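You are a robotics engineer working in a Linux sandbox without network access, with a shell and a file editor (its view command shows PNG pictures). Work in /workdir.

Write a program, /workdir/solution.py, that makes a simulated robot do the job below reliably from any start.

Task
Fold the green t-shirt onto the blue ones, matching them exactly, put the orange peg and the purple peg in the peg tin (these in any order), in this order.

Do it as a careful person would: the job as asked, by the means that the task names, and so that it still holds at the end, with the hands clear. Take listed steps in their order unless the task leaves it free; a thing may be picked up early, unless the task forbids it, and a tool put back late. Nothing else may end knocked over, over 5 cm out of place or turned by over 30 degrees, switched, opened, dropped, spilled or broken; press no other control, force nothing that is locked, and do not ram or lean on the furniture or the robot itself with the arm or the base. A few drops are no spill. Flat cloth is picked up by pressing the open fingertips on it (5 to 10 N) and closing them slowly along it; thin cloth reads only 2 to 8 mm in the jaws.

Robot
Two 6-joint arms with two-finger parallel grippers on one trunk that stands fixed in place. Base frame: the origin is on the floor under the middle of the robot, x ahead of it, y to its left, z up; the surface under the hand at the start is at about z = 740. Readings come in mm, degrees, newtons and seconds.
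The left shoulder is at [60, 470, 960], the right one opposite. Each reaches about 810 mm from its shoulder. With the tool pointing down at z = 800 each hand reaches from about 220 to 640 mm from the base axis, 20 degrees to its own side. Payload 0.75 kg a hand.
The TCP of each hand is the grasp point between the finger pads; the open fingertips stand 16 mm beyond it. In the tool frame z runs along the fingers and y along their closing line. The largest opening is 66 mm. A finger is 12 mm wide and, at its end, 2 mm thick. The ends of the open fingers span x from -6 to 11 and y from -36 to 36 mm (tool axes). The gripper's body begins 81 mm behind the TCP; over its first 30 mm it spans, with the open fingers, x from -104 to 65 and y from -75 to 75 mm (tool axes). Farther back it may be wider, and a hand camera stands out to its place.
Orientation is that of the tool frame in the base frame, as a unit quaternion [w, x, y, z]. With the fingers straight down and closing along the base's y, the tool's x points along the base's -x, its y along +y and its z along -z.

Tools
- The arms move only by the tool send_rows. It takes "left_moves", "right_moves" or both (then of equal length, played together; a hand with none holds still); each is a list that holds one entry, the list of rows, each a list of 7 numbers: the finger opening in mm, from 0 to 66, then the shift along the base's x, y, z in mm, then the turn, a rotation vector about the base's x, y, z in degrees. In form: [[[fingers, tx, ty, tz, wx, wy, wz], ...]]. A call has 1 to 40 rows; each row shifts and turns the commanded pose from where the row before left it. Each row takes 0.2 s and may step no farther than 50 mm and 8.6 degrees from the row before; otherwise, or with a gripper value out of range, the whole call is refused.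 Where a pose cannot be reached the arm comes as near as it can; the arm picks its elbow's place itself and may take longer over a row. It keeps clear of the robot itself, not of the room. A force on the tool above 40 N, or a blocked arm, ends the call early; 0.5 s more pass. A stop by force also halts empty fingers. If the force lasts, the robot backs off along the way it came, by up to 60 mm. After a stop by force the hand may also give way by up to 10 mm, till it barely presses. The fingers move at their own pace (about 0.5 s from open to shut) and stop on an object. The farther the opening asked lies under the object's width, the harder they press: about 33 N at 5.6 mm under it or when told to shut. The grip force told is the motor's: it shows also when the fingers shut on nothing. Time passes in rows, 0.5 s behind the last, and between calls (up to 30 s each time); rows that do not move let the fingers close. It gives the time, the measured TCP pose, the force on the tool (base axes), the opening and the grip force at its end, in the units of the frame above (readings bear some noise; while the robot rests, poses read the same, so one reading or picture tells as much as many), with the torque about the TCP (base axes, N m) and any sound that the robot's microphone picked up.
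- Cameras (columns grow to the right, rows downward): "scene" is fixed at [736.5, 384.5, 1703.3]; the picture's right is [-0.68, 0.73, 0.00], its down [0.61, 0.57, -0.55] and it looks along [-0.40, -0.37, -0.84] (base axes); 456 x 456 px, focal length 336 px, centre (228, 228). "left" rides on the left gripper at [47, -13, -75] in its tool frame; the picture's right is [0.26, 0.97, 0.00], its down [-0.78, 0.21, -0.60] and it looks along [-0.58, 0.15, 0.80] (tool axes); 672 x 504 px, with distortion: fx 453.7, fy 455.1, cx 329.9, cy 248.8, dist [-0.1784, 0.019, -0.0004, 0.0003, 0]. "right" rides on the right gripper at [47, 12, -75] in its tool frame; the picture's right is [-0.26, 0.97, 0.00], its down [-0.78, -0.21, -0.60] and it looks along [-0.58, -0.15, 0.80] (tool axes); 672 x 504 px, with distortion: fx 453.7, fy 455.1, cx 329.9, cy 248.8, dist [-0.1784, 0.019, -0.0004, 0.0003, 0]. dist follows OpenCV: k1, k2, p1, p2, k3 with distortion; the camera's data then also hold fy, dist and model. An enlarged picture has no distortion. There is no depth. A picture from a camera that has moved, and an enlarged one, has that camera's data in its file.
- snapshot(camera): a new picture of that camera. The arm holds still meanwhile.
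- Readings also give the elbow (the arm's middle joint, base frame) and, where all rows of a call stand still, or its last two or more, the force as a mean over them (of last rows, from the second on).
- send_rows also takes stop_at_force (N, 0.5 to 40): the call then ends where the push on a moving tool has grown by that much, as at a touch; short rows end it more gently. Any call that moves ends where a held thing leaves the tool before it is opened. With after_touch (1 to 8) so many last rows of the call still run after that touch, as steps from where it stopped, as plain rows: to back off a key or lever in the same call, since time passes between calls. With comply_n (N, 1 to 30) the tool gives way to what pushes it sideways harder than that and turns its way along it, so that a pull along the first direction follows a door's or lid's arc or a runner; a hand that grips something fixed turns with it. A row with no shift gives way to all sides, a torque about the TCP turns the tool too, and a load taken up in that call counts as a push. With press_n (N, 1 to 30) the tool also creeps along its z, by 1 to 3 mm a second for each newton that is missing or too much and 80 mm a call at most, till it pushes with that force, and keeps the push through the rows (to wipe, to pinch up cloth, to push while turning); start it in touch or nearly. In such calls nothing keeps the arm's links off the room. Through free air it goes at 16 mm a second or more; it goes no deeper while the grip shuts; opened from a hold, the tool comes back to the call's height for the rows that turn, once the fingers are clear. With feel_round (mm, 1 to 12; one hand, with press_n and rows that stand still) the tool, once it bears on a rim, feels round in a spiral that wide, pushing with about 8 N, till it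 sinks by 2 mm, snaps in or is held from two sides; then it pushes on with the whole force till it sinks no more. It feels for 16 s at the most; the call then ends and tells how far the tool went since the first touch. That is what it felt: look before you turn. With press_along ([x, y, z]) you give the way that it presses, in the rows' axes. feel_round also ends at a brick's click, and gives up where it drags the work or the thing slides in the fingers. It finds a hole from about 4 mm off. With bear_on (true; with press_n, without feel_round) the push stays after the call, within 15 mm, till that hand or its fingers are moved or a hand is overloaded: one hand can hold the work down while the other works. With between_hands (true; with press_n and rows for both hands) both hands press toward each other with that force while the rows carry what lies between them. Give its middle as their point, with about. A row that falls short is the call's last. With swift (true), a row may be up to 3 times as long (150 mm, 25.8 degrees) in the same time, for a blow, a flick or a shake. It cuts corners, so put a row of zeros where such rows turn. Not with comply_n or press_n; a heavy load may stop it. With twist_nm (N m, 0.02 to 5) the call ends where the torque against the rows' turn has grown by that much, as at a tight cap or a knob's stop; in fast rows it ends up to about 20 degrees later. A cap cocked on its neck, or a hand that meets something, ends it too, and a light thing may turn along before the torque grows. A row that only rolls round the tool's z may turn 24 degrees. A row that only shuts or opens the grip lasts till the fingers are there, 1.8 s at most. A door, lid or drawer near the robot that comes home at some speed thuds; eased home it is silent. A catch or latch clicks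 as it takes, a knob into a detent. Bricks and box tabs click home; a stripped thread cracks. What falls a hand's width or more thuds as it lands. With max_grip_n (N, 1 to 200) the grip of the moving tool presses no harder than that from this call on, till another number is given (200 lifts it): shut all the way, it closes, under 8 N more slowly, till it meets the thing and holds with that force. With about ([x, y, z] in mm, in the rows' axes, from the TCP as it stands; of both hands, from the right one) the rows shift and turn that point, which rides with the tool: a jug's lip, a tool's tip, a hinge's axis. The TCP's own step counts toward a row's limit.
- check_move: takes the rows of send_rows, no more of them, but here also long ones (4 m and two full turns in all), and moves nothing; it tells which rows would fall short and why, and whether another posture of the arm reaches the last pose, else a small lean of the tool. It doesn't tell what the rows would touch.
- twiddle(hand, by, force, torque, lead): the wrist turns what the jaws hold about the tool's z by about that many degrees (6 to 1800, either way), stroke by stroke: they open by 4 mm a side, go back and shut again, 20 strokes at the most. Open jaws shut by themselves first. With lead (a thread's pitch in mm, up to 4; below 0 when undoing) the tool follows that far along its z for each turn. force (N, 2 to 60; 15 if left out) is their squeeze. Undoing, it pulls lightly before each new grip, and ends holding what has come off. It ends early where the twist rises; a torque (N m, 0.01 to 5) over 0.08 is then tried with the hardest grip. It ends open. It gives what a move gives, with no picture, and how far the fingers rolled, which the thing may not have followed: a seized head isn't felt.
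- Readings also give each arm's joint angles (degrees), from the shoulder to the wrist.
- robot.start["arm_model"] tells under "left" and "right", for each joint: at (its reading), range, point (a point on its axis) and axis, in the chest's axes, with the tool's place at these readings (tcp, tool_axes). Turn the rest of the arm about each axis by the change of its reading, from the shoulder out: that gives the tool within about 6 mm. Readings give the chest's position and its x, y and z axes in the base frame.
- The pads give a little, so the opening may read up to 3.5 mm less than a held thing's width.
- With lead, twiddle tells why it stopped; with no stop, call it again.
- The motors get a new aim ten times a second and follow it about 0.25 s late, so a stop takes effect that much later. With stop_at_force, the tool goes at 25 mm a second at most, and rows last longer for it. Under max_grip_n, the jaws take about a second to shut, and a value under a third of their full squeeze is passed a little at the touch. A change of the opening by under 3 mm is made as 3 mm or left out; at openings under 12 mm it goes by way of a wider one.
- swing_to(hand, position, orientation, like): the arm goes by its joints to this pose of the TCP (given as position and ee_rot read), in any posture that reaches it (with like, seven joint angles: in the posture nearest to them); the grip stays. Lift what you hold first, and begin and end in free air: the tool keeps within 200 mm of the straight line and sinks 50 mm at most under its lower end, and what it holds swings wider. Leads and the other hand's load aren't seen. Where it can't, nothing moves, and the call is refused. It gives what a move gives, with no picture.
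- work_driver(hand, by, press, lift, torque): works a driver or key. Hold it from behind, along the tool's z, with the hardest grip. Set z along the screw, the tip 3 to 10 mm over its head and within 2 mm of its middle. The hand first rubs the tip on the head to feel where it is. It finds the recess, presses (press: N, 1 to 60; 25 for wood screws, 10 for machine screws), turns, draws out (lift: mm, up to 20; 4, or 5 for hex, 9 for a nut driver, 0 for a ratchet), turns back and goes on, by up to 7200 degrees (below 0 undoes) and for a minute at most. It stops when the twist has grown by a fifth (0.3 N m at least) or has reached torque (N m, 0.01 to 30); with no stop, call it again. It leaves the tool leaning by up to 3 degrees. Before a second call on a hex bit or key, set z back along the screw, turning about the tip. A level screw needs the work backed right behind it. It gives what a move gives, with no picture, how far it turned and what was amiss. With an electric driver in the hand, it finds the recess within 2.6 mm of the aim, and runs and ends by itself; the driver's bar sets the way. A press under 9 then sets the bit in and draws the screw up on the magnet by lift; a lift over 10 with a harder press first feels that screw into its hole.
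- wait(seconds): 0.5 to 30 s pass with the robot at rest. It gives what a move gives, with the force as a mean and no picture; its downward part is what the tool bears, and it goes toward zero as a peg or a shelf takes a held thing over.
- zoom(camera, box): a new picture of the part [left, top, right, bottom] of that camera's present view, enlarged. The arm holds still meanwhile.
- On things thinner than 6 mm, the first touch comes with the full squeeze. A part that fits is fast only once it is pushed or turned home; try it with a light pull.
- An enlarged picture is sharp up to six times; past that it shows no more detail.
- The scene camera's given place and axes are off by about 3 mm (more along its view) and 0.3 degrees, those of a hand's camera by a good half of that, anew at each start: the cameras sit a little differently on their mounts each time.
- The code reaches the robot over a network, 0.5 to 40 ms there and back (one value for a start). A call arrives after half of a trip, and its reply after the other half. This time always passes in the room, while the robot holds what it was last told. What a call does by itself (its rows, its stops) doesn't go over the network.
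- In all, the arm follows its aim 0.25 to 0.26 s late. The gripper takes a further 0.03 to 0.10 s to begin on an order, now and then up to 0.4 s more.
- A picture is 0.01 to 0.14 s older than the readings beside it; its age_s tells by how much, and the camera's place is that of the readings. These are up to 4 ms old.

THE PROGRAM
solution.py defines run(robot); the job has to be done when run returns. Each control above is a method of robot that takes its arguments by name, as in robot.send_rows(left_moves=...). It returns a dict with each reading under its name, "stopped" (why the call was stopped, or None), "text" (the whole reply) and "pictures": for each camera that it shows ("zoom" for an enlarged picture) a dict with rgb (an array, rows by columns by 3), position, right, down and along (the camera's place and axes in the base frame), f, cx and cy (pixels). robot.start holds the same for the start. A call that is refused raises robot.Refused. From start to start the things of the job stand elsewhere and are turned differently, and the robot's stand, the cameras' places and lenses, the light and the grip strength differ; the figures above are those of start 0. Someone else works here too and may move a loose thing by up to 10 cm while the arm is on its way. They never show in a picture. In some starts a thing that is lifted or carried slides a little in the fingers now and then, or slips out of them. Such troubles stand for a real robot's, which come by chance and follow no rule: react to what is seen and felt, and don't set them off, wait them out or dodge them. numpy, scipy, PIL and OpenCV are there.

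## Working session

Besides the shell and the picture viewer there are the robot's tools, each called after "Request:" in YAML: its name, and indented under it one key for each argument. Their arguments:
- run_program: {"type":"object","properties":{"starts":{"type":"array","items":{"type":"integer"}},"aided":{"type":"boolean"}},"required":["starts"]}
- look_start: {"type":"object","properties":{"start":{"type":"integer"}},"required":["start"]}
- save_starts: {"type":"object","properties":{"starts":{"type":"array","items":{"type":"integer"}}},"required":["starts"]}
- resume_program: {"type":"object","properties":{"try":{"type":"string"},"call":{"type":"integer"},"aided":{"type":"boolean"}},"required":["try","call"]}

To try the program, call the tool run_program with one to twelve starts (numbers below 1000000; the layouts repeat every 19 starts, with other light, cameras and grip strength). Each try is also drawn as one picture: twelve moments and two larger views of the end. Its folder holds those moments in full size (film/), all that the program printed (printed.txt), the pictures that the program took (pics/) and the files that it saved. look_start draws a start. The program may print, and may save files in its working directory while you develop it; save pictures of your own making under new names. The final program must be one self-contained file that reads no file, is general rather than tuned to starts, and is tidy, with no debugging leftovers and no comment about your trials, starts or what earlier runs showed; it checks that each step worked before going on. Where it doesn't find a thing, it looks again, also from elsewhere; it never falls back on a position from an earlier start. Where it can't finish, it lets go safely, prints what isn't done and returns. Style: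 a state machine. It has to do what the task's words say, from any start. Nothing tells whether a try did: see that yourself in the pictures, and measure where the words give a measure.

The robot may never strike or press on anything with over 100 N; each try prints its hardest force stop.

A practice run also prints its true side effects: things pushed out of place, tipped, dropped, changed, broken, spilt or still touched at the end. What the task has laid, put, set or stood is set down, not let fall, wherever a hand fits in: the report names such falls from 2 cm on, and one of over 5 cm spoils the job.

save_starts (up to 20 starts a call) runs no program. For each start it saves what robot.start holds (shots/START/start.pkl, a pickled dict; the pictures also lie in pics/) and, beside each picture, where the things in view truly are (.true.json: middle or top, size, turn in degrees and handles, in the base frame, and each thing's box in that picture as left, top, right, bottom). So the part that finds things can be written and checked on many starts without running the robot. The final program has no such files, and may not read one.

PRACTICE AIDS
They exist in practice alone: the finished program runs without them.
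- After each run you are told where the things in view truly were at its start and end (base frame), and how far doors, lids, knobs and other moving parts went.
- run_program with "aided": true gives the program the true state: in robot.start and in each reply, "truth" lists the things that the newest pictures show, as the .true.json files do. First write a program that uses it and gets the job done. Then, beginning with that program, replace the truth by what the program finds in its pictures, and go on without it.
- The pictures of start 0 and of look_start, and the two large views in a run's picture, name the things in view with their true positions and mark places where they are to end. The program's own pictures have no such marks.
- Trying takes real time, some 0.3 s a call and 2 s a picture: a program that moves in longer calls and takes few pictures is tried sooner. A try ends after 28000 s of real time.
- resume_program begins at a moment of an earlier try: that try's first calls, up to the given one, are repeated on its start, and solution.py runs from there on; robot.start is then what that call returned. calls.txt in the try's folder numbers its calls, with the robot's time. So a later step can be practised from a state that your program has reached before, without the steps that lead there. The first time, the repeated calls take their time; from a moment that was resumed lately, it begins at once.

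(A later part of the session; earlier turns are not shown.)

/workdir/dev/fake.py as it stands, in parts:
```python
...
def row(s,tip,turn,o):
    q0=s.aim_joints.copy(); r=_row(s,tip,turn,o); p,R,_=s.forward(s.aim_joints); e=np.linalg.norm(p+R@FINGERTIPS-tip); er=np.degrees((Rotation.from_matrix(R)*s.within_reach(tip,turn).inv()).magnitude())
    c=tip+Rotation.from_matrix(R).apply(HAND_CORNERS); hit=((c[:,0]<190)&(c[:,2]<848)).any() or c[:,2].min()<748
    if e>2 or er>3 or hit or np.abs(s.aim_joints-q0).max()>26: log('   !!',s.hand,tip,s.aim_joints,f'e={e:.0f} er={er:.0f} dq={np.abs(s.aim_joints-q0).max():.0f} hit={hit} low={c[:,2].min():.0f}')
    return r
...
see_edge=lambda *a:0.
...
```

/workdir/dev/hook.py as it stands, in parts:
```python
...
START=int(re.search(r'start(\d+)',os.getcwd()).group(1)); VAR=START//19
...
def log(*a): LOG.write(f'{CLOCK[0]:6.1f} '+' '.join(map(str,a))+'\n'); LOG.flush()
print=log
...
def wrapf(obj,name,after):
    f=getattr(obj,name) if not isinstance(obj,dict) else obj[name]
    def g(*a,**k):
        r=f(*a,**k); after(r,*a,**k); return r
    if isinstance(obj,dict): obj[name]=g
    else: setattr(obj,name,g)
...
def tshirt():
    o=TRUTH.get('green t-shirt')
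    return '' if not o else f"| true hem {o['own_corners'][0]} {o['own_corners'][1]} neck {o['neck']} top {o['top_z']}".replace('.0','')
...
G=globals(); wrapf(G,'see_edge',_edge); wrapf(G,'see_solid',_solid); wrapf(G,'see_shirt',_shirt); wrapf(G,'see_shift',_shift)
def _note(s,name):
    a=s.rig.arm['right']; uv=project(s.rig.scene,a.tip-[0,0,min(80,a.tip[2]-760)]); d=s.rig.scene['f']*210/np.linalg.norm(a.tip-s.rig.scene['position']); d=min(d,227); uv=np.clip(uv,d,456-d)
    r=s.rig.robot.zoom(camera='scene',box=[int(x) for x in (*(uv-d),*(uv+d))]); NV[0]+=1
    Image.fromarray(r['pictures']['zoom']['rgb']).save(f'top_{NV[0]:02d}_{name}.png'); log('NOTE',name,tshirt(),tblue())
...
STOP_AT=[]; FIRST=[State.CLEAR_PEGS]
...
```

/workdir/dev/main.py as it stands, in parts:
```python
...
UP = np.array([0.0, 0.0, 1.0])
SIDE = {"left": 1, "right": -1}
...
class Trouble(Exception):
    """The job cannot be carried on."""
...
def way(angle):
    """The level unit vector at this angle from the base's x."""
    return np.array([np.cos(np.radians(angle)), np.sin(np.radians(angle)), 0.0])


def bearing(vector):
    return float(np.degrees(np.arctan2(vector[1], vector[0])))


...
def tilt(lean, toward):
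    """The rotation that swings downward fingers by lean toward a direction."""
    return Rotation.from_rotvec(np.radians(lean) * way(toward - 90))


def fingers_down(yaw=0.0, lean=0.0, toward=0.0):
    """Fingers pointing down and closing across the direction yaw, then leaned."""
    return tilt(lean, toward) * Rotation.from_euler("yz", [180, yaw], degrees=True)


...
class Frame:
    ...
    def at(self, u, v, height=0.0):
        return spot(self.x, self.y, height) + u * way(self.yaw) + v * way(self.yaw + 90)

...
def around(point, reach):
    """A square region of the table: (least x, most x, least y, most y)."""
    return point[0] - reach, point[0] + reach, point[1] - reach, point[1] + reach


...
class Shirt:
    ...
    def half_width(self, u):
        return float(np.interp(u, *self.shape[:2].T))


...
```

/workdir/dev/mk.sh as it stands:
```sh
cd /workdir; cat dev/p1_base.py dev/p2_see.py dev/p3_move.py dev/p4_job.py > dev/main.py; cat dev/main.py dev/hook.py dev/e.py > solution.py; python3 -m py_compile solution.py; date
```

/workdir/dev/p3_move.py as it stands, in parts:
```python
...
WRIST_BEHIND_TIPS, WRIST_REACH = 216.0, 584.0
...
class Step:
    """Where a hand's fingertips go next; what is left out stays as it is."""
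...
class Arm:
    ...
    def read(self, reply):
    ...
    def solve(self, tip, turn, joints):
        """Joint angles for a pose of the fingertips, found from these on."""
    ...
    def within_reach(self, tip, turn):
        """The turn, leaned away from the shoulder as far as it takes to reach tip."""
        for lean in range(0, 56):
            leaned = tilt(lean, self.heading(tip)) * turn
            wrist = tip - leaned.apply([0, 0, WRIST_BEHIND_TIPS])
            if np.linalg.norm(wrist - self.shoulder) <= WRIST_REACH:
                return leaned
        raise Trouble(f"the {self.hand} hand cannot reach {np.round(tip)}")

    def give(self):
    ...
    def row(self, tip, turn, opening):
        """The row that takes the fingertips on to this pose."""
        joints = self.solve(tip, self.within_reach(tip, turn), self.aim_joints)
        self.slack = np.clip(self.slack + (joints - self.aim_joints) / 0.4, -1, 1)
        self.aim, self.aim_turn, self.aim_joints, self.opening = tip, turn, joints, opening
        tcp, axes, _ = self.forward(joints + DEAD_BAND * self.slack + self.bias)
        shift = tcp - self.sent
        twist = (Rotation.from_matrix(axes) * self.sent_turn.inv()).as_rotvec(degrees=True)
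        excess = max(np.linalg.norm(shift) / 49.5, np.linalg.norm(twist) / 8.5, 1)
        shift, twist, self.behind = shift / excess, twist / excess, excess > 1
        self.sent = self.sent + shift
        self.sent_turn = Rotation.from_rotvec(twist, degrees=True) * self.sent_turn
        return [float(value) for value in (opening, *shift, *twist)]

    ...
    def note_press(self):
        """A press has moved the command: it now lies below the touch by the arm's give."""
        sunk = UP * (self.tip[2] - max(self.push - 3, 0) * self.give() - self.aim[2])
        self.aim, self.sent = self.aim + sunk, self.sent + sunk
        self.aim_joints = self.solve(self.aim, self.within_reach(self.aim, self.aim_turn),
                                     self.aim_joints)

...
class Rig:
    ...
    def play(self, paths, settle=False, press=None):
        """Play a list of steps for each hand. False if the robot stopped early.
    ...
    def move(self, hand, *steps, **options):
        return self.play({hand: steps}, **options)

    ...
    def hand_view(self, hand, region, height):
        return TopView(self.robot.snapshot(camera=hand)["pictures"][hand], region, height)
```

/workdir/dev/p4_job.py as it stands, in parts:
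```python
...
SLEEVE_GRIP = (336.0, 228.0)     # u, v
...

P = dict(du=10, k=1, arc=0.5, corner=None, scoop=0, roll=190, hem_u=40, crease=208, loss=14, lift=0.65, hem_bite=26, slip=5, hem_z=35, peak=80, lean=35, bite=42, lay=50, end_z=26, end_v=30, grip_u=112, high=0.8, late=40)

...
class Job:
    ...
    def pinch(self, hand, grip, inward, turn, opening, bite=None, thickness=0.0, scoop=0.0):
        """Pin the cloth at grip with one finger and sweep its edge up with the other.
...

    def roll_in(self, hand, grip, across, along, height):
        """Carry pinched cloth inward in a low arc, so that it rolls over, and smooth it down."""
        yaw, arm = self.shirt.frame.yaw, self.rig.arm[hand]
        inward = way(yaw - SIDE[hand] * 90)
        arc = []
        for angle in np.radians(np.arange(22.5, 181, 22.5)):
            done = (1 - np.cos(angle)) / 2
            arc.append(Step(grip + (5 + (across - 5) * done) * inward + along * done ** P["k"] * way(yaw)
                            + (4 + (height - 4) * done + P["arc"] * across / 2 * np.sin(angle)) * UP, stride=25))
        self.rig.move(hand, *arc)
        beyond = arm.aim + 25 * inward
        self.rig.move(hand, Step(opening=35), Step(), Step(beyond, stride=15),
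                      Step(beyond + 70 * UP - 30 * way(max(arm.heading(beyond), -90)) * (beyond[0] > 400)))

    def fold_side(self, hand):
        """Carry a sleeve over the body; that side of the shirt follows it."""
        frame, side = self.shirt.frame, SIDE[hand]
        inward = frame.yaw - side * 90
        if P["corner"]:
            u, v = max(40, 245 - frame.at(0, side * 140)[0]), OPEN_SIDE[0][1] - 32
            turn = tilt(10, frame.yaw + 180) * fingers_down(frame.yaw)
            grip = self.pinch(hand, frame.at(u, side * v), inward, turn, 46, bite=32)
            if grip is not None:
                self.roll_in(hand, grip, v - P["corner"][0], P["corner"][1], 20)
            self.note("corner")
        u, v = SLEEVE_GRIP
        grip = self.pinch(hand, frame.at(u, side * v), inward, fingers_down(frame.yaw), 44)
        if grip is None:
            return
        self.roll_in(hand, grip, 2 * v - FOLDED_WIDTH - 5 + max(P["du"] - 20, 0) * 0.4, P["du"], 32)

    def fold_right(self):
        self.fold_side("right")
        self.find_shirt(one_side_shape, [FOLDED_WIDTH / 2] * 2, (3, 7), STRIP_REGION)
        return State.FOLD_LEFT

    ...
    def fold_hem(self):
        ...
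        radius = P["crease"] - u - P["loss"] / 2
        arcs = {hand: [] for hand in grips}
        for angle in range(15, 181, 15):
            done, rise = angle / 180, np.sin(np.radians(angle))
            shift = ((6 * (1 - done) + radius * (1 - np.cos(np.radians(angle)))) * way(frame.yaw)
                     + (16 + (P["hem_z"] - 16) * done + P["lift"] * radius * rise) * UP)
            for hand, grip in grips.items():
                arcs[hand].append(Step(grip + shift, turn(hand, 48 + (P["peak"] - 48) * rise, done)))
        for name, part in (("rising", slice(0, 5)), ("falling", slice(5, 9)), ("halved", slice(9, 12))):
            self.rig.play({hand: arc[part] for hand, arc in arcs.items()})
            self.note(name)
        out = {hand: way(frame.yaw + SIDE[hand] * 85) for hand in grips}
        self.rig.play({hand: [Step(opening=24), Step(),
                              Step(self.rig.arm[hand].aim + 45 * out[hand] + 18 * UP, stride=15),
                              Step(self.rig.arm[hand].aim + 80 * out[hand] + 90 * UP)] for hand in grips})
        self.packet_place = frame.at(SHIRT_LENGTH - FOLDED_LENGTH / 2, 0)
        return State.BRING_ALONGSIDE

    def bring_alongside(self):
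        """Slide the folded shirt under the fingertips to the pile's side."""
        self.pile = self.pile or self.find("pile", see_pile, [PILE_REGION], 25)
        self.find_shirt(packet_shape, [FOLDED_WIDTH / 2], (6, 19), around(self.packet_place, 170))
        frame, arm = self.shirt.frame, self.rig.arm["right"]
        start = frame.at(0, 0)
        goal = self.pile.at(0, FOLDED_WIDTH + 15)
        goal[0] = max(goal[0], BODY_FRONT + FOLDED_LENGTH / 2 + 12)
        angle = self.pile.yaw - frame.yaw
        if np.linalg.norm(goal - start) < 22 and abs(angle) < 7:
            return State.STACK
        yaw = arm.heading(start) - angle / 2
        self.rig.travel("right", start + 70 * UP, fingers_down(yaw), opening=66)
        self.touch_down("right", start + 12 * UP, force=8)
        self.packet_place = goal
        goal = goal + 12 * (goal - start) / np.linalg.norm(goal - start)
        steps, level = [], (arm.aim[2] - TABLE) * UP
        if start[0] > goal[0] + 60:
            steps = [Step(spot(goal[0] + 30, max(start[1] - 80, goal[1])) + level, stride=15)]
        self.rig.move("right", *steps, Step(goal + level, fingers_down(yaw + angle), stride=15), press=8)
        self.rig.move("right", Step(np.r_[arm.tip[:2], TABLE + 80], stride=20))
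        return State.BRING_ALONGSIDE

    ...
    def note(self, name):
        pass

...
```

```bash
cd /workdir
python3 - <<'E'
p='/workdir/dev/p4_job.py'; s=open(p).read()
def rep(a,b):
    global s
    assert s.count(a)==1,(s.count(a),a); s=s.replace(a,b)
a=s.index('    def roll_in('); b=s.index('    def fold_right(')
s=s[:a]+'''    def fold_side(self, hand):
        """Carry a sleeve over the body in a low arc; that side of the shirt rolls in after it."""
        frame, side, arm = self.shirt.frame, SIDE[hand], self.rig.arm[hand]
        u, v = SLEEVE_GRIP
        inward, ahead = way(frame.yaw - side * 90), way(frame.yaw)
        grip = self.pinch(hand, frame.at(u, side * v), bearing(inward), fingers_down(frame.yaw), 44)
        if grip is None:
            return
        radius = v - P["half"] - 5
        arc = []
        for angle in np.radians(np.arange(22.5, 181, 22.5)):
            done = (1 - np.cos(angle)) / 2
            arc.append(Step(grip + (5 + 2 * radius * done) * inward + P["du"] * done ** 2 * ahead
                            + (4 + 28 * done + P["arc"] * radius * np.sin(angle)) * UP, stride=25))
        self.rig.move(hand, *arc)
        beyond = arm.aim + 22 * inward - 8 * ahead
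        self.rig.move(hand, Step(opening=35), Step(), Step(beyond, stride=15),
                      Step(beyond + 70 * UP - 30 * way(arm.heading(beyond))))

'''+s[b:]
rep('''        for name, part in (("rising", slice(0, 5)), ("falling", slice(5, 9)), ("halved", slice(9, 12))):
            self.rig.play({hand: arc[part] for hand, arc in arcs.items()})
            self.note(name)
''','''        self.rig.play({hand: arc[:9] for hand, arc in arcs.items()})
        self.note("falling")
        astray = self.hem_astray() * way(frame.yaw + 90) * P["centre"]
        for arc in arcs.values():
            for step, share in zip(arc[9:], (0.7, 1, 1)):
                step.tip = step.tip - share * astray
        self.rig.play({hand: arc[9:] for hand, arc in arcs.items()})
        self.note("halved")
''')
rep('''    def bring_alongside(self):''','''    def hem_astray(self):
        """How far the hands carry the hem to the left of the half that lies under it."""
        frame, insets = self.shirt.frame, []
        for hand, side in SIDE.items():
            edge, inward = frame.at(310, side * self.shirt.half_width(310)), frame.yaw - side * 90
            depth = see_edge(self.rig.hand_view(hand, around(edge, 70), 9), edge, inward)
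            if depth is None:
                return 0.0
            insets.append(side * ((self.rig.arm[hand].tip - edge) @ way(inward) - depth))
        return float(np.clip(-np.mean(insets), -30, 30))

    def bring_alongside(self):''')
rep('du=10, k=1, arc=0.5, corner=None, scoop=0,','du=20, half=93, arc=0.5, centre=1, scoop=0,')
open(p,'w').write(s)
p='/workdir/dev/p3_move.py'; s=open(p).read()
rep('''        """The turn, leaned away from the shoulder as far as it takes to reach tip."""
        for lean in range(0, 56):
            leaned = tilt(lean, self.heading(tip)) * turn
            wrist = tip - leaned.apply([0, 0, WRIST_BEHIND_TIPS])
            if np.linalg.norm(wrist - self.shoulder) <= WRIST_REACH:
                return leaned
        raise Trouble(f"the {self.hand} hand cannot reach {np.round(tip)}")
''','''        """The pose, leaned away from the shoulder as far as it takes to reach tip, or nearly."""
        heading = self.heading(tip)
        for effort in range(80):
            near, leaned = tip - max(effort - 54, 0) * way(heading), tilt(min(effort, 54), heading) * turn
            wrist = near - leaned.apply([0, 0, WRIST_BEHIND_TIPS])
            if np.linalg.norm(wrist - self.shoulder) <= WRIST_REACH:
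                return near, leaned
        raise Trouble(f"the {self.hand} hand cannot reach {np.round(tip)}")
''')
rep('self.solve(tip, self.within_reach(tip, turn), self.aim_joints)','self.solve(*self.within_reach(tip, turn), self.aim_joints)')
rep('''self.solve(self.aim, self.within_reach(self.aim, self.aim_turn),
                                     self.aim_joints)''','self.solve(*self.within_reach(self.aim, self.aim_turn), self.aim_joints)')
open(p,'w').write(s)
p='/workdir/dev/fake.py'; s=open(p).read()
rep('s.within_reach(tip,turn).inv()','s.within_reach(tip,turn)[1].inv()')
open(p,'w').write(s)
p='/workdir/dev/hook.py'; s=open(p).read()
rep("def _note(s,name):","wrapf(Job,'hem_astray',lambda r,s:log('ASTRAY',round(r),tshirt()))\ndef _note(s,name):")
open(p,'w').write(s)
E
cat > dev/e.py <<'E'
def setup():
    STOP_AT.append('FETCH_PEG')
    V=[dict(lean=6,bite=52),dict(lean=6,bite=40),dict(lean=20,bite=50)]
    L=[172,191,210,175,194,213,176,195,214,180,199,218]
    if START in L: P.update(V[L.index(START)%3])
E
sh dev/mk.sh;  for k in 172 214; do python3 dev/fake.py $k | tail -5; grep '!!' /tmp/x_start$k/log.txt | head -5; tail -1 /tmp/x_start$k/log.txt; done; python3 -c "print([k%19 for k in [172,191,210,175,194,213,176,195,214,180,199,218]])"
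```

```text
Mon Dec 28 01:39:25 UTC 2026
 126.2 TROUBLE dev stop
 122.3 TROUBLE dev stop
[1, 1, 1, 4, 4, 4, 5, 5, 5, 9, 9, 9]
```

Request:
run_program:
  starts: [172,191,210,175,194,213,176,195,214,180,199,218]
  aided: true

```text
start 172: the program ran to its end; ended at 176 s after 101 calls; force stops 0; side effects: none; picture: runs/027_start172/film.png
truly, at the start (base frame, mm): green t-shirt middle [424.0, -20.0, 742.0], its own corners (two of the hem, then the upper outer ends) [[193.0, -187.0, 742.0], [193.0, 146.0, 742.0], [539.0, 232.0, 743.0], [538.0, -272.0, 743.0]], the middle of its top edge [627.0, -20.0, 742.0], 100% lying open; orange peg middle [334.0, 308.0, 748.0], turned -90.0 degrees; wash tin top [569.0, -369.0, 744.0], turned -101.0 degrees; purple peg middle [605.0, 288.0, 748.0], turned -101.0 degrees; folded blue t-shirt middle [307.0, -436.0, 771.0], turned -89.0 degrees; folded blue t-shirt middle [305.0, -433.0, 750.0], turned -91.0 degrees; peg tin middle [569.0, -369.0, 762.0], turned -101.0 degrees
truly, at the end (base frame, mm): green t-shirt middle [295.0, -404.0, 794.0], its own corners (two of the hem, then the upper outer ends) [[385.0, -344.0, 789.0], [391.0, -474.0, 799.0], [325.0, -335.0, 793.0], [333.0, -415.0, 790.0]], the middle of its top edge [402.0, -372.0, 790.0], 28% lying open; orange peg middle [334.0, 308.0, 748.0], turned -90.0 degrees; wash tin top [569.0, -369.0, 744.0], turned -101.0 degrees; purple peg middle [566.0, 385.0, 748.0], turned -100.0 degrees; folded blue t-shirt middle [307.0, -436.0, 771.0], turned -89.0 degrees; folded blue t-shirt middle [305.0, -433.0, 750.0], turned -91.0 degrees; peg tin middle [569.0, -369.0, 762.0], turned -101.0 degrees

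start 191: the program ran to its end; ended at 146 s after 84 calls; force stops 0; side effects: none; picture: runs/027_start191/film.png
truly, at the start (base frame, mm): green t-shirt middle [424.0, -20.0, 742.0], its own corners (two of the hem, then the upper outer ends) [[193.0, -187.0, 742.0], [193.0, 146.0, 742.0], [539.0, 232.0, 743.0], [538.0, -272.0, 743.0]], the middle of its top edge [627.0, -20.0, 742.0], 100% lying open; orange peg middle [334.0, 308.0, 748.0], turned -90.0 degrees; wash tin top [569.0, -369.0, 744.0], turned -101.0 degrees; purple peg middle [605.0, 288.0, 748.0], turned -101.0 degrees; folded blue t-shirt middle [307.0, -436.0, 771.0], turned -89.0 degrees; folded blue t-shirt middle [305.0, -433.0, 750.0], turned -91.0 degrees; peg tin middle [569.0, -369.0, 762.0], turned -101.0 degrees
truly, at the end (base frame, mm): green t-shirt middle [297.0, -401.0, 793.0], its own corners (two of the hem, then the upper outer ends) [[380.0, -353.0, 775.0], [371.0, -442.0, 792.0], [332.0, -346.0, 787.0], [331.0, -404.0, 791.0]], the middle of its top edge [405.0, -381.0, 783.0], 25% lying open; orange peg middle [334.0, 308.0, 748.0], turned -90.0 degrees; wash tin top [569.0, -369.0, 744.0], turned -101.0 degrees; purple peg middle [605.0, 288.0, 748.0], turned -101.0 degrees; folded blue t-shirt middle [309.0, -452.0, 771.0], turned -91.0 degrees; folded blue t-shirt middle [306.0, -436.0, 750.0], turned -92.0 degrees; peg tin middle [569.0, -369.0, 762.0], turned -101.0 degrees

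start 210: the program ran to its end; ended at 148 s after 82 calls; force stops 0; side effects: none; picture: runs/027_start210/film.png
truly, at the start (base frame, mm): green t-shirt middle [424.0, -20.0, 742.0], its own corners (two of the hem, then the upper outer ends) [[193.0, -187.0, 742.0], [193.0, 146.0, 742.0], [539.0, 232.0, 743.0], [538.0, -272.0, 743.0]], the middle of its top edge [627.0, -20.0, 742.0], 100% lying open; orange peg middle [334.0, 308.0, 748.0], turned -90.0 degrees; wash tin top [569.0, -369.0, 744.0], turned -101.0 degrees; purple peg middle [605.0, 288.0, 748.0], turned -101.0 degrees; folded blue t-shirt middle [307.0, -436.0, 771.0], turned -89.0 degrees; folded blue t-shirt middle [305.0, -433.0, 750.0], turned -91.0 degrees; peg tin middle [569.0, -369.0, 762.0], turned -101.0 degrees
truly, at the end (base frame, mm): green t-shirt middle [298.0, -419.0, 795.0], its own corners (two of the hem, then the upper outer ends) [[389.0, -367.0, 787.0], [413.0, -478.0, 794.0], [334.0, -362.0, 802.0], [326.0, -439.0, 790.0]], the middle of its top edge [398.0, -388.0, 796.0], 27% lying open; wash tin top [569.0, -369.0, 744.0], turned -101.0 degrees; purple peg middle [605.0, 288.0, 748.0], turned -101.0 degrees; folded blue t-shirt middle [308.0, -441.0, 771.0], turned -89.0 degrees; folded blue t-shirt middle [305.0, -433.0, 750.0], turned -91.0 degrees; peg tin middle [569.0, -369.0, 762.0], turned -101.0 degrees

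start 175: the program ran to its end; ended at 166 s after 91 calls; force stops 0; side effects: none; picture: runs/027_start175/film.png
truly, at the start (base frame, mm): green t-shirt middle [463.0, -70.0, 742.0], its own corners (two of the hem, then the upper outer ends) [[231.0, -237.0, 742.0], [232.0, 96.0, 742.0], [578.0, 182.0, 743.0], [578.0, -323.0, 743.0]], the middle of its top edge [666.0, -70.0, 742.0], 100% lying open; orange peg middle [350.0, 393.0, 748.0], turned -53.0 degrees; wash tin top [620.0, -400.0, 744.0], turned -95.0 degrees; purple peg middle [288.0, 246.0, 748.0], turned 154.0 degrees
truly, at the end (base frame, mm): green t-shirt middle [328.0, -492.0, 797.0], its own corners (two of the hem, then the upper outer ends) [[396.0, -420.0, 788.0], [420.0, -543.0, 788.0], [365.0, -441.0, 790.0], [349.0, -512.0, 791.0]], the middle of its top edge [435.0, -473.0, 783.0], 25% lying open; orange peg middle [350.0, 393.0, 748.0], turned -53.0 degrees; wash tin top [620.0, -400.0, 744.0], turned -95.0 degrees; purple peg middle [288.0, 246.0, 748.0], turned 154.0 degrees; folded blue t-shirt middle [360.0, -480.0, 750.0], turned -89.0 degrees; folded blue t-shirt middle [362.0, -495.0, 771.0], turned -84.0 degrees; peg tin middle [620.0, -400.0, 762.0], turned -95.0 degrees

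start 194: the program ran to its end; ended at 147 s after 83 calls; force stops 0; side effects: none; picture: runs/027_start194/film.png
truly, at the start (base frame, mm): green t-shirt middle [463.0, -70.0, 742.0], its own corners (two of the hem, then the upper outer ends) [[232.0, -237.0, 742.0], [232.0, 96.0, 742.0], [578.0, 182.0, 743.0], [578.0, -322.0, 743.0]], the middle of its top edge [666.0, -70.0, 742.0], 100% lying open; orange peg middle [350.0, 393.0, 748.0], turned -53.0 degrees; wash tin top [620.0, -399.0, 744.0], turned -95.0 degrees; purple peg middle [288.0, 246.0, 748.0], turned 154.0 degrees; folded blue t-shirt middle [359.0, -481.0, 771.0], turned -87.0 degrees
truly, at the end (base frame, mm): green t-shirt middle [338.0, -448.0, 793.0], its own corners (two of the hem, then the upper outer ends) [[415.0, -383.0, 784.0], [422.0, -474.0, 787.0], [380.0, -396.0, 789.0], [363.0, -486.0, 797.0]], the middle of its top edge [445.0, -450.0, 784.0], 26% lying open; orange peg middle [350.0, 393.0, 748.0], turned -53.0 degrees; wash tin top [620.0, -399.0, 744.0], turned -95.0 degrees; purple peg middle [288.0, 246.0, 748.0], turned 154.0 degrees; folded blue t-shirt middle [359.0, -481.0, 771.0], turned -87.0 degrees; folded blue t-shirt middle [358.0, -477.0, 750.0], turned -90.0 degrees; peg tin middle [620.0, -399.0, 762.0], turned -95.0 degrees

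start 213: the program ran to its end; ended at 153 s after 84 calls; force stops 0; side effects: none; picture: runs/027_start213/film.png
truly, at the start (base frame, mm): green t-shirt middle [463.0, -70.0, 742.0], its own corners (two of the hem, then the upper outer ends) [[232.0, -237.0, 742.0], [232.0, 96.0, 742.0], [578.0, 182.0, 743.0], [578.0, -322.0, 743.0]], the middle of its top edge [666.0, -70.0, 742.0], 100% lying open; orange peg middle [350.0, 393.0, 748.0], turned -53.0 degrees; wash tin top [620.0, -399.0, 744.0], turned -95.0 degrees; purple peg middle [288.0, 246.0, 748.0], turned 154.0 degrees
truly, at the end (base frame, mm): green t-shirt middle [340.0, -482.0, 798.0], its own corners (two of the hem, then the upper outer ends) [[425.0, -461.0, 788.0], [416.0, -548.0, 787.0], [377.0, -430.0, 795.0], [365.0, -512.0, 790.0]], the middle of its top edge [448.0, -459.0, 784.0], 26% lying open; orange peg middle [350.0, 393.0, 748.0], turned -53.0 degrees; wash tin top [620.0, -399.0, 744.0], turned -95.0 degrees; purple peg middle [288.0, 246.0, 748.0], turned 154.0 degrees; folded blue t-shirt middle [359.0, -481.0, 771.0], turned -87.0 degrees; folded blue t-shirt middle [358.0, -477.0, 750.0], turned -90.0 degrees; peg tin middle [620.0, -399.0, 762.0], turned -95.0 degrees

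start 176: the program ran to its end; ended at 173 s after 101 calls; force stops 0; side effects: wash tee is still touched; picture: runs/027_start176/film.png
truly, at the start (base frame, mm): green t-shirt middle [413.0, -120.0, 742.0], its own corners (two of the hem, then the upper outer ends) [[181.0, -287.0, 742.0], [182.0, 46.0, 742.0], [528.0, 132.0, 743.0], [528.0, -373.0, 743.0]], the middle of its top edge [616.0, -120.0, 742.0], 100% lying open; orange peg middle [336.0, 382.0, 748.0], turned -137.0 degrees; wash tin top [509.0, -520.0, 744.0], turned -89.0 degrees; purple peg middle [229.0, 132.0, 748.0], turned -179.0 degrees; folded blue t-shirt middle [299.0, -535.0, 771.0], turned -96.0 degrees; folded blue t-shirt middle [297.0, -537.0, 750.0], turned -98.0 degrees; peg tin middle [509.0, -520.0, 762.0], turned -89.0 degrees
truly, at the end (base frame, mm): green t-shirt middle [281.0, -529.0, 795.0], its own corners (two of the hem, then the upper outer ends) [[366.0, -488.0, 792.0], [359.0, -637.0, 791.0], [330.0, -473.0, 801.0], [308.0, -533.0, 793.0]], the middle of its top edge [393.0, -527.0, 783.0], 28% lying open; orange peg middle [336.0, 382.0, 748.0], turned -137.0 degrees; wash tin top [509.0, -520.0, 744.0], turned -89.0 degrees; purple peg middle [286.0, 241.0, 748.0], turned -175.0 degrees; folded blue t-shirt middle [299.0, -535.0, 771.0], turned -96.0 degrees; folded blue t-shirt middle [297.0, -537.0, 750.0], turned -98.0 degrees; peg tin middle [509.0, -520.0, 762.0], turned -89.0 degrees

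start 195: the program ran to its end; ended at 201 s after 117 calls; force stops 0; side effects: wash tee is still touched; picture: runs/027_start195/film.png
truly, at the start (base frame, mm): green t-shirt middle [413.0, -120.0, 742.0], its own corners (two of the hem, then the upper outer ends) [[181.0, -287.0, 742.0], [182.0, 46.0, 742.0], [528.0, 132.0, 743.0], [528.0, -373.0, 743.0]], the middle of its top edge [616.0, -120.0, 742.0], 100% lying open; orange peg middle [336.0, 382.0, 748.0], turned -137.0 degrees; wash tin top [509.0, -520.0, 744.0], turned -89.0 degrees; purple peg middle [229.0, 132.0, 748.0], turned -179.0 degrees; peg tin middle [509.0, -520.0, 762.0], turned -89.0 degrees; folded blue t-shirt middle [299.0, -535.0, 771.0], turned -96.0 degrees; folded blue t-shirt middle [297.0, -537.0, 750.0], turned -98.0 degrees
truly, at the end (base frame, mm): green t-shirt middle [267.0, -520.0, 796.0], its own corners (two of the hem, then the upper outer ends) [[332.0, -467.0, 788.0], [305.0, -612.0, 788.0], [323.0, -473.0, 799.0], [310.0, -529.0, 803.0]], the middle of its top edge [395.0, -518.0, 783.0], 28% lying open; orange peg middle [336.0, 382.0, 748.0], turned -137.0 degrees; wash tin top [509.0, -520.0, 744.0], turned -89.0 degrees; purple peg middle [285.0, 240.0, 748.0], turned -178.0 degrees; folded blue t-shirt middle [299.0, -535.0, 771.0], turned -96.0 degrees; folded blue t-shirt middle [297.0, -537.0, 750.0], turned -98.0 degrees; peg tin middle [509.0, -520.0, 762.0], turned -89.0 degrees

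start 214: the program ran to its end; ended at 179 s after 108 calls; force stops 0; side effects: wash tee is still touched; picture: runs/027_start214/film.png
truly, at the start (base frame, mm): green t-shirt middle [413.0, -120.0, 742.0], its own corners (two of the hem, then the upper outer ends) [[181.0, -287.0, 742.0], [182.0, 46.0, 742.0], [528.0, 132.0, 743.0], [528.0, -373.0, 743.0]], the middle of its top edge [616.0, -120.0, 742.0], 100% lying open; orange peg middle [336.0, 382.0, 748.0], turned -137.0 degrees; wash tin top [509.0, -520.0, 744.0], turned -89.0 degrees; purple peg middle [229.0, 132.0, 748.0], turned -179.0 degrees; folded blue t-shirt middle [299.0, -535.0, 771.0], turned -96.0 degrees; folded blue t-shirt middle [297.0, -537.0, 750.0], turned -98.0 degrees; peg tin middle [509.0, -520.0, 762.0], turned -89.0 degrees
truly, at the end (base frame, mm): green t-shirt middle [275.0, -515.0, 794.0], its own corners (two of the hem, then the upper outer ends) [[350.0, -515.0, 787.0], [362.0, -632.0, 796.0], [317.0, -463.0, 804.0], [300.0, -551.0, 790.0]], the middle of its top edge [386.0, -510.0, 786.0], 29% lying open; orange peg middle [336.0, 382.0, 748.0], turned -137.0 degrees; wash tin top [509.0, -520.0, 744.0], turned -89.0 degrees; purple peg middle [287.0, 240.0, 748.0], turned -177.0 degrees; folded blue t-shirt middle [299.0, -535.0, 771.0], turned -96.0 degrees; folded blue t-shirt middle [297.0, -537.0, 750.0], turned -98.0 degrees; peg tin middle [509.0, -520.0, 762.0], turned -89.0 degrees

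start 180: the program ran to its end; ended at 147 s after 83 calls; force stops 0; side effects: none; picture: runs/027_start180/film.png
truly, at the start (base frame, mm): green t-shirt middle [440.0, -43.0, 742.0], its own corners (two of the hem, then the upper outer ends) [[214.0, -217.0, 742.0], [203.0, 116.0, 742.0], [547.0, 213.0, 743.0], [562.0, -291.0, 742.0]], the middle of its top edge [643.0, -36.0, 742.0], 100% lying open; orange peg middle [298.0, 201.0, 748.0], turned 174.0 degrees; wash tin top [655.0, -368.0, 744.0], turned -78.0 degrees; purple peg middle [581.0, 346.0, 748.0], turned 45.0 degrees; folded blue t-shirt middle [343.0, -493.0, 771.0], turned -91.0 degrees
truly, at the end (base frame, mm): green t-shirt middle [355.0, -512.0, 795.0], its own corners (two of the hem, then the upper outer ends) [[440.0, -487.0, 787.0], [420.0, -590.0, 787.0], [403.0, -444.0, 798.0], [394.0, -567.0, 796.0]], the middle of its top edge [462.0, -499.0, 783.0], 26% lying open; orange peg middle [298.0, 201.0, 748.0], turned 174.0 degrees; wash tin top [655.0, -368.0, 744.0], turned -78.0 degrees; purple peg middle [581.0, 346.0, 748.0], turned 45.0 degrees; folded blue t-shirt middle [344.0, -497.0, 771.0], turned -94.0 degrees; folded blue t-shirt middle [341.0, -492.0, 750.0], turned -94.0 degrees; peg tin middle [655.0, -368.0, 762.0], turned -78.0 degrees

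start 199: the program ran to its end; ended at 152 s after 84 calls; force stops 0; side effects: none; picture: runs/027_start199/film.png
truly, at the start (base frame, mm): green t-shirt middle [440.0, -43.0, 742.0], its own corners (two of the hem, then the upper outer ends) [[214.0, -217.0, 742.0], [203.0, 116.0, 742.0], [547.0, 213.0, 743.0], [562.0, -291.0, 742.0]], the middle of its top edge [643.0, -36.0, 742.0], 100% lying open; orange peg middle [298.0, 201.0, 748.0], turned 174.0 degrees; wash tin top [655.0, -367.0, 744.0], turned -78.0 degrees; purple peg middle [581.0, 346.0, 748.0], turned 45.0 degrees; folded blue t-shirt middle [343.0, -493.0, 771.0], turned -91.0 degrees; folded blue t-shirt middle [341.0, -492.0, 750.0], turned -94.0 degrees; peg tin middle [655.0, -367.0, 762.0], turned -78.0 degrees
truly, at the end (base frame, mm): green t-shirt middle [345.0, -485.0, 795.0], its own corners (two of the hem, then the upper outer ends) [[413.0, -449.0, 788.0], [386.0, -579.0, 787.0], [395.0, -424.0, 794.0], [399.0, -527.0, 791.0]], the middle of its top edge [466.0, -465.0, 773.0], 29% lying open; orange peg middle [298.0, 201.0, 748.0], turned 174.0 degrees; purple peg middle [581.0, 346.0, 748.0], turned 45.0 degrees; folded blue t-shirt middle [343.0, -493.0, 771.0], turned -91.0 degrees; folded blue t-shirt middle [341.0, -492.0, 750.0], turned -94.0 degrees; peg tin middle [655.0, -367.0, 762.0], turned -78.0 degrees

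start 218: the program ran to its end; ended at 149 s after 84 calls; force stops 0; side effects: none; picture: runs/027_start218/film.png
truly, at the start (base frame, mm): green t-shirt middle [440.0, -43.0, 742.0], its own corners (two of the hem, then the upper outer ends) [[214.0, -217.0, 742.0], [203.0, 116.0, 742.0], [547.0, 213.0, 743.0], [562.0, -291.0, 742.0]], the middle of its top edge [643.0, -36.0, 742.0], 100% lying open; orange peg middle [298.0, 201.0, 748.0], turned 174.0 degrees; wash tin top [655.0, -368.0, 744.0], turned -78.0 degrees; purple peg middle [581.0, 346.0, 748.0], turned 45.0 degrees; folded blue t-shirt middle [343.0, -493.0, 771.0], turned -91.0 degrees; folded blue t-shirt middle [341.0, -492.0, 750.0], turned -94.0 degrees
truly, at the end (base frame, mm): green t-shirt middle [359.0, -495.0, 795.0], its own corners (two of the hem, then the upper outer ends) [[460.0, -467.0, 792.0], [414.0, -590.0, 787.0], [405.0, -435.0, 794.0], [385.0, -521.0, 790.0]], the middle of its top edge [472.0, -488.0, 780.0], 28% lying open; orange peg middle [298.0, 201.0, 748.0], turned 174.0 degrees; wash tin top [655.0, -368.0, 744.0], turned -78.0 degrees; purple peg middle [581.0, 346.0, 748.0], turned 45.0 degrees; folded blue t-shirt middle [343.0, -493.0, 771.0], turned -91.0 degrees; folded blue t-shirt middle [341.0, -492.0, 750.0], turned -94.0 degrees; peg tin middle [655.0, -368.0, 762.0], turned -78.0 degrees
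```

```bash
cd /workdir; ls; ls dev
```

```text
__pycache__
dev
pics
runs
shots
solution.py
start0
e.py
fake.py
hook.py
kin.py
lay.py
lib.py
lib0.py
main.py
mk.sh
multi.py
off.py
p1_base.py
p2_see.py
p3_move.py
p4_job.py
rs.py
sep.py
seq.py
show.py
view.py
vv.py
wid.py
```

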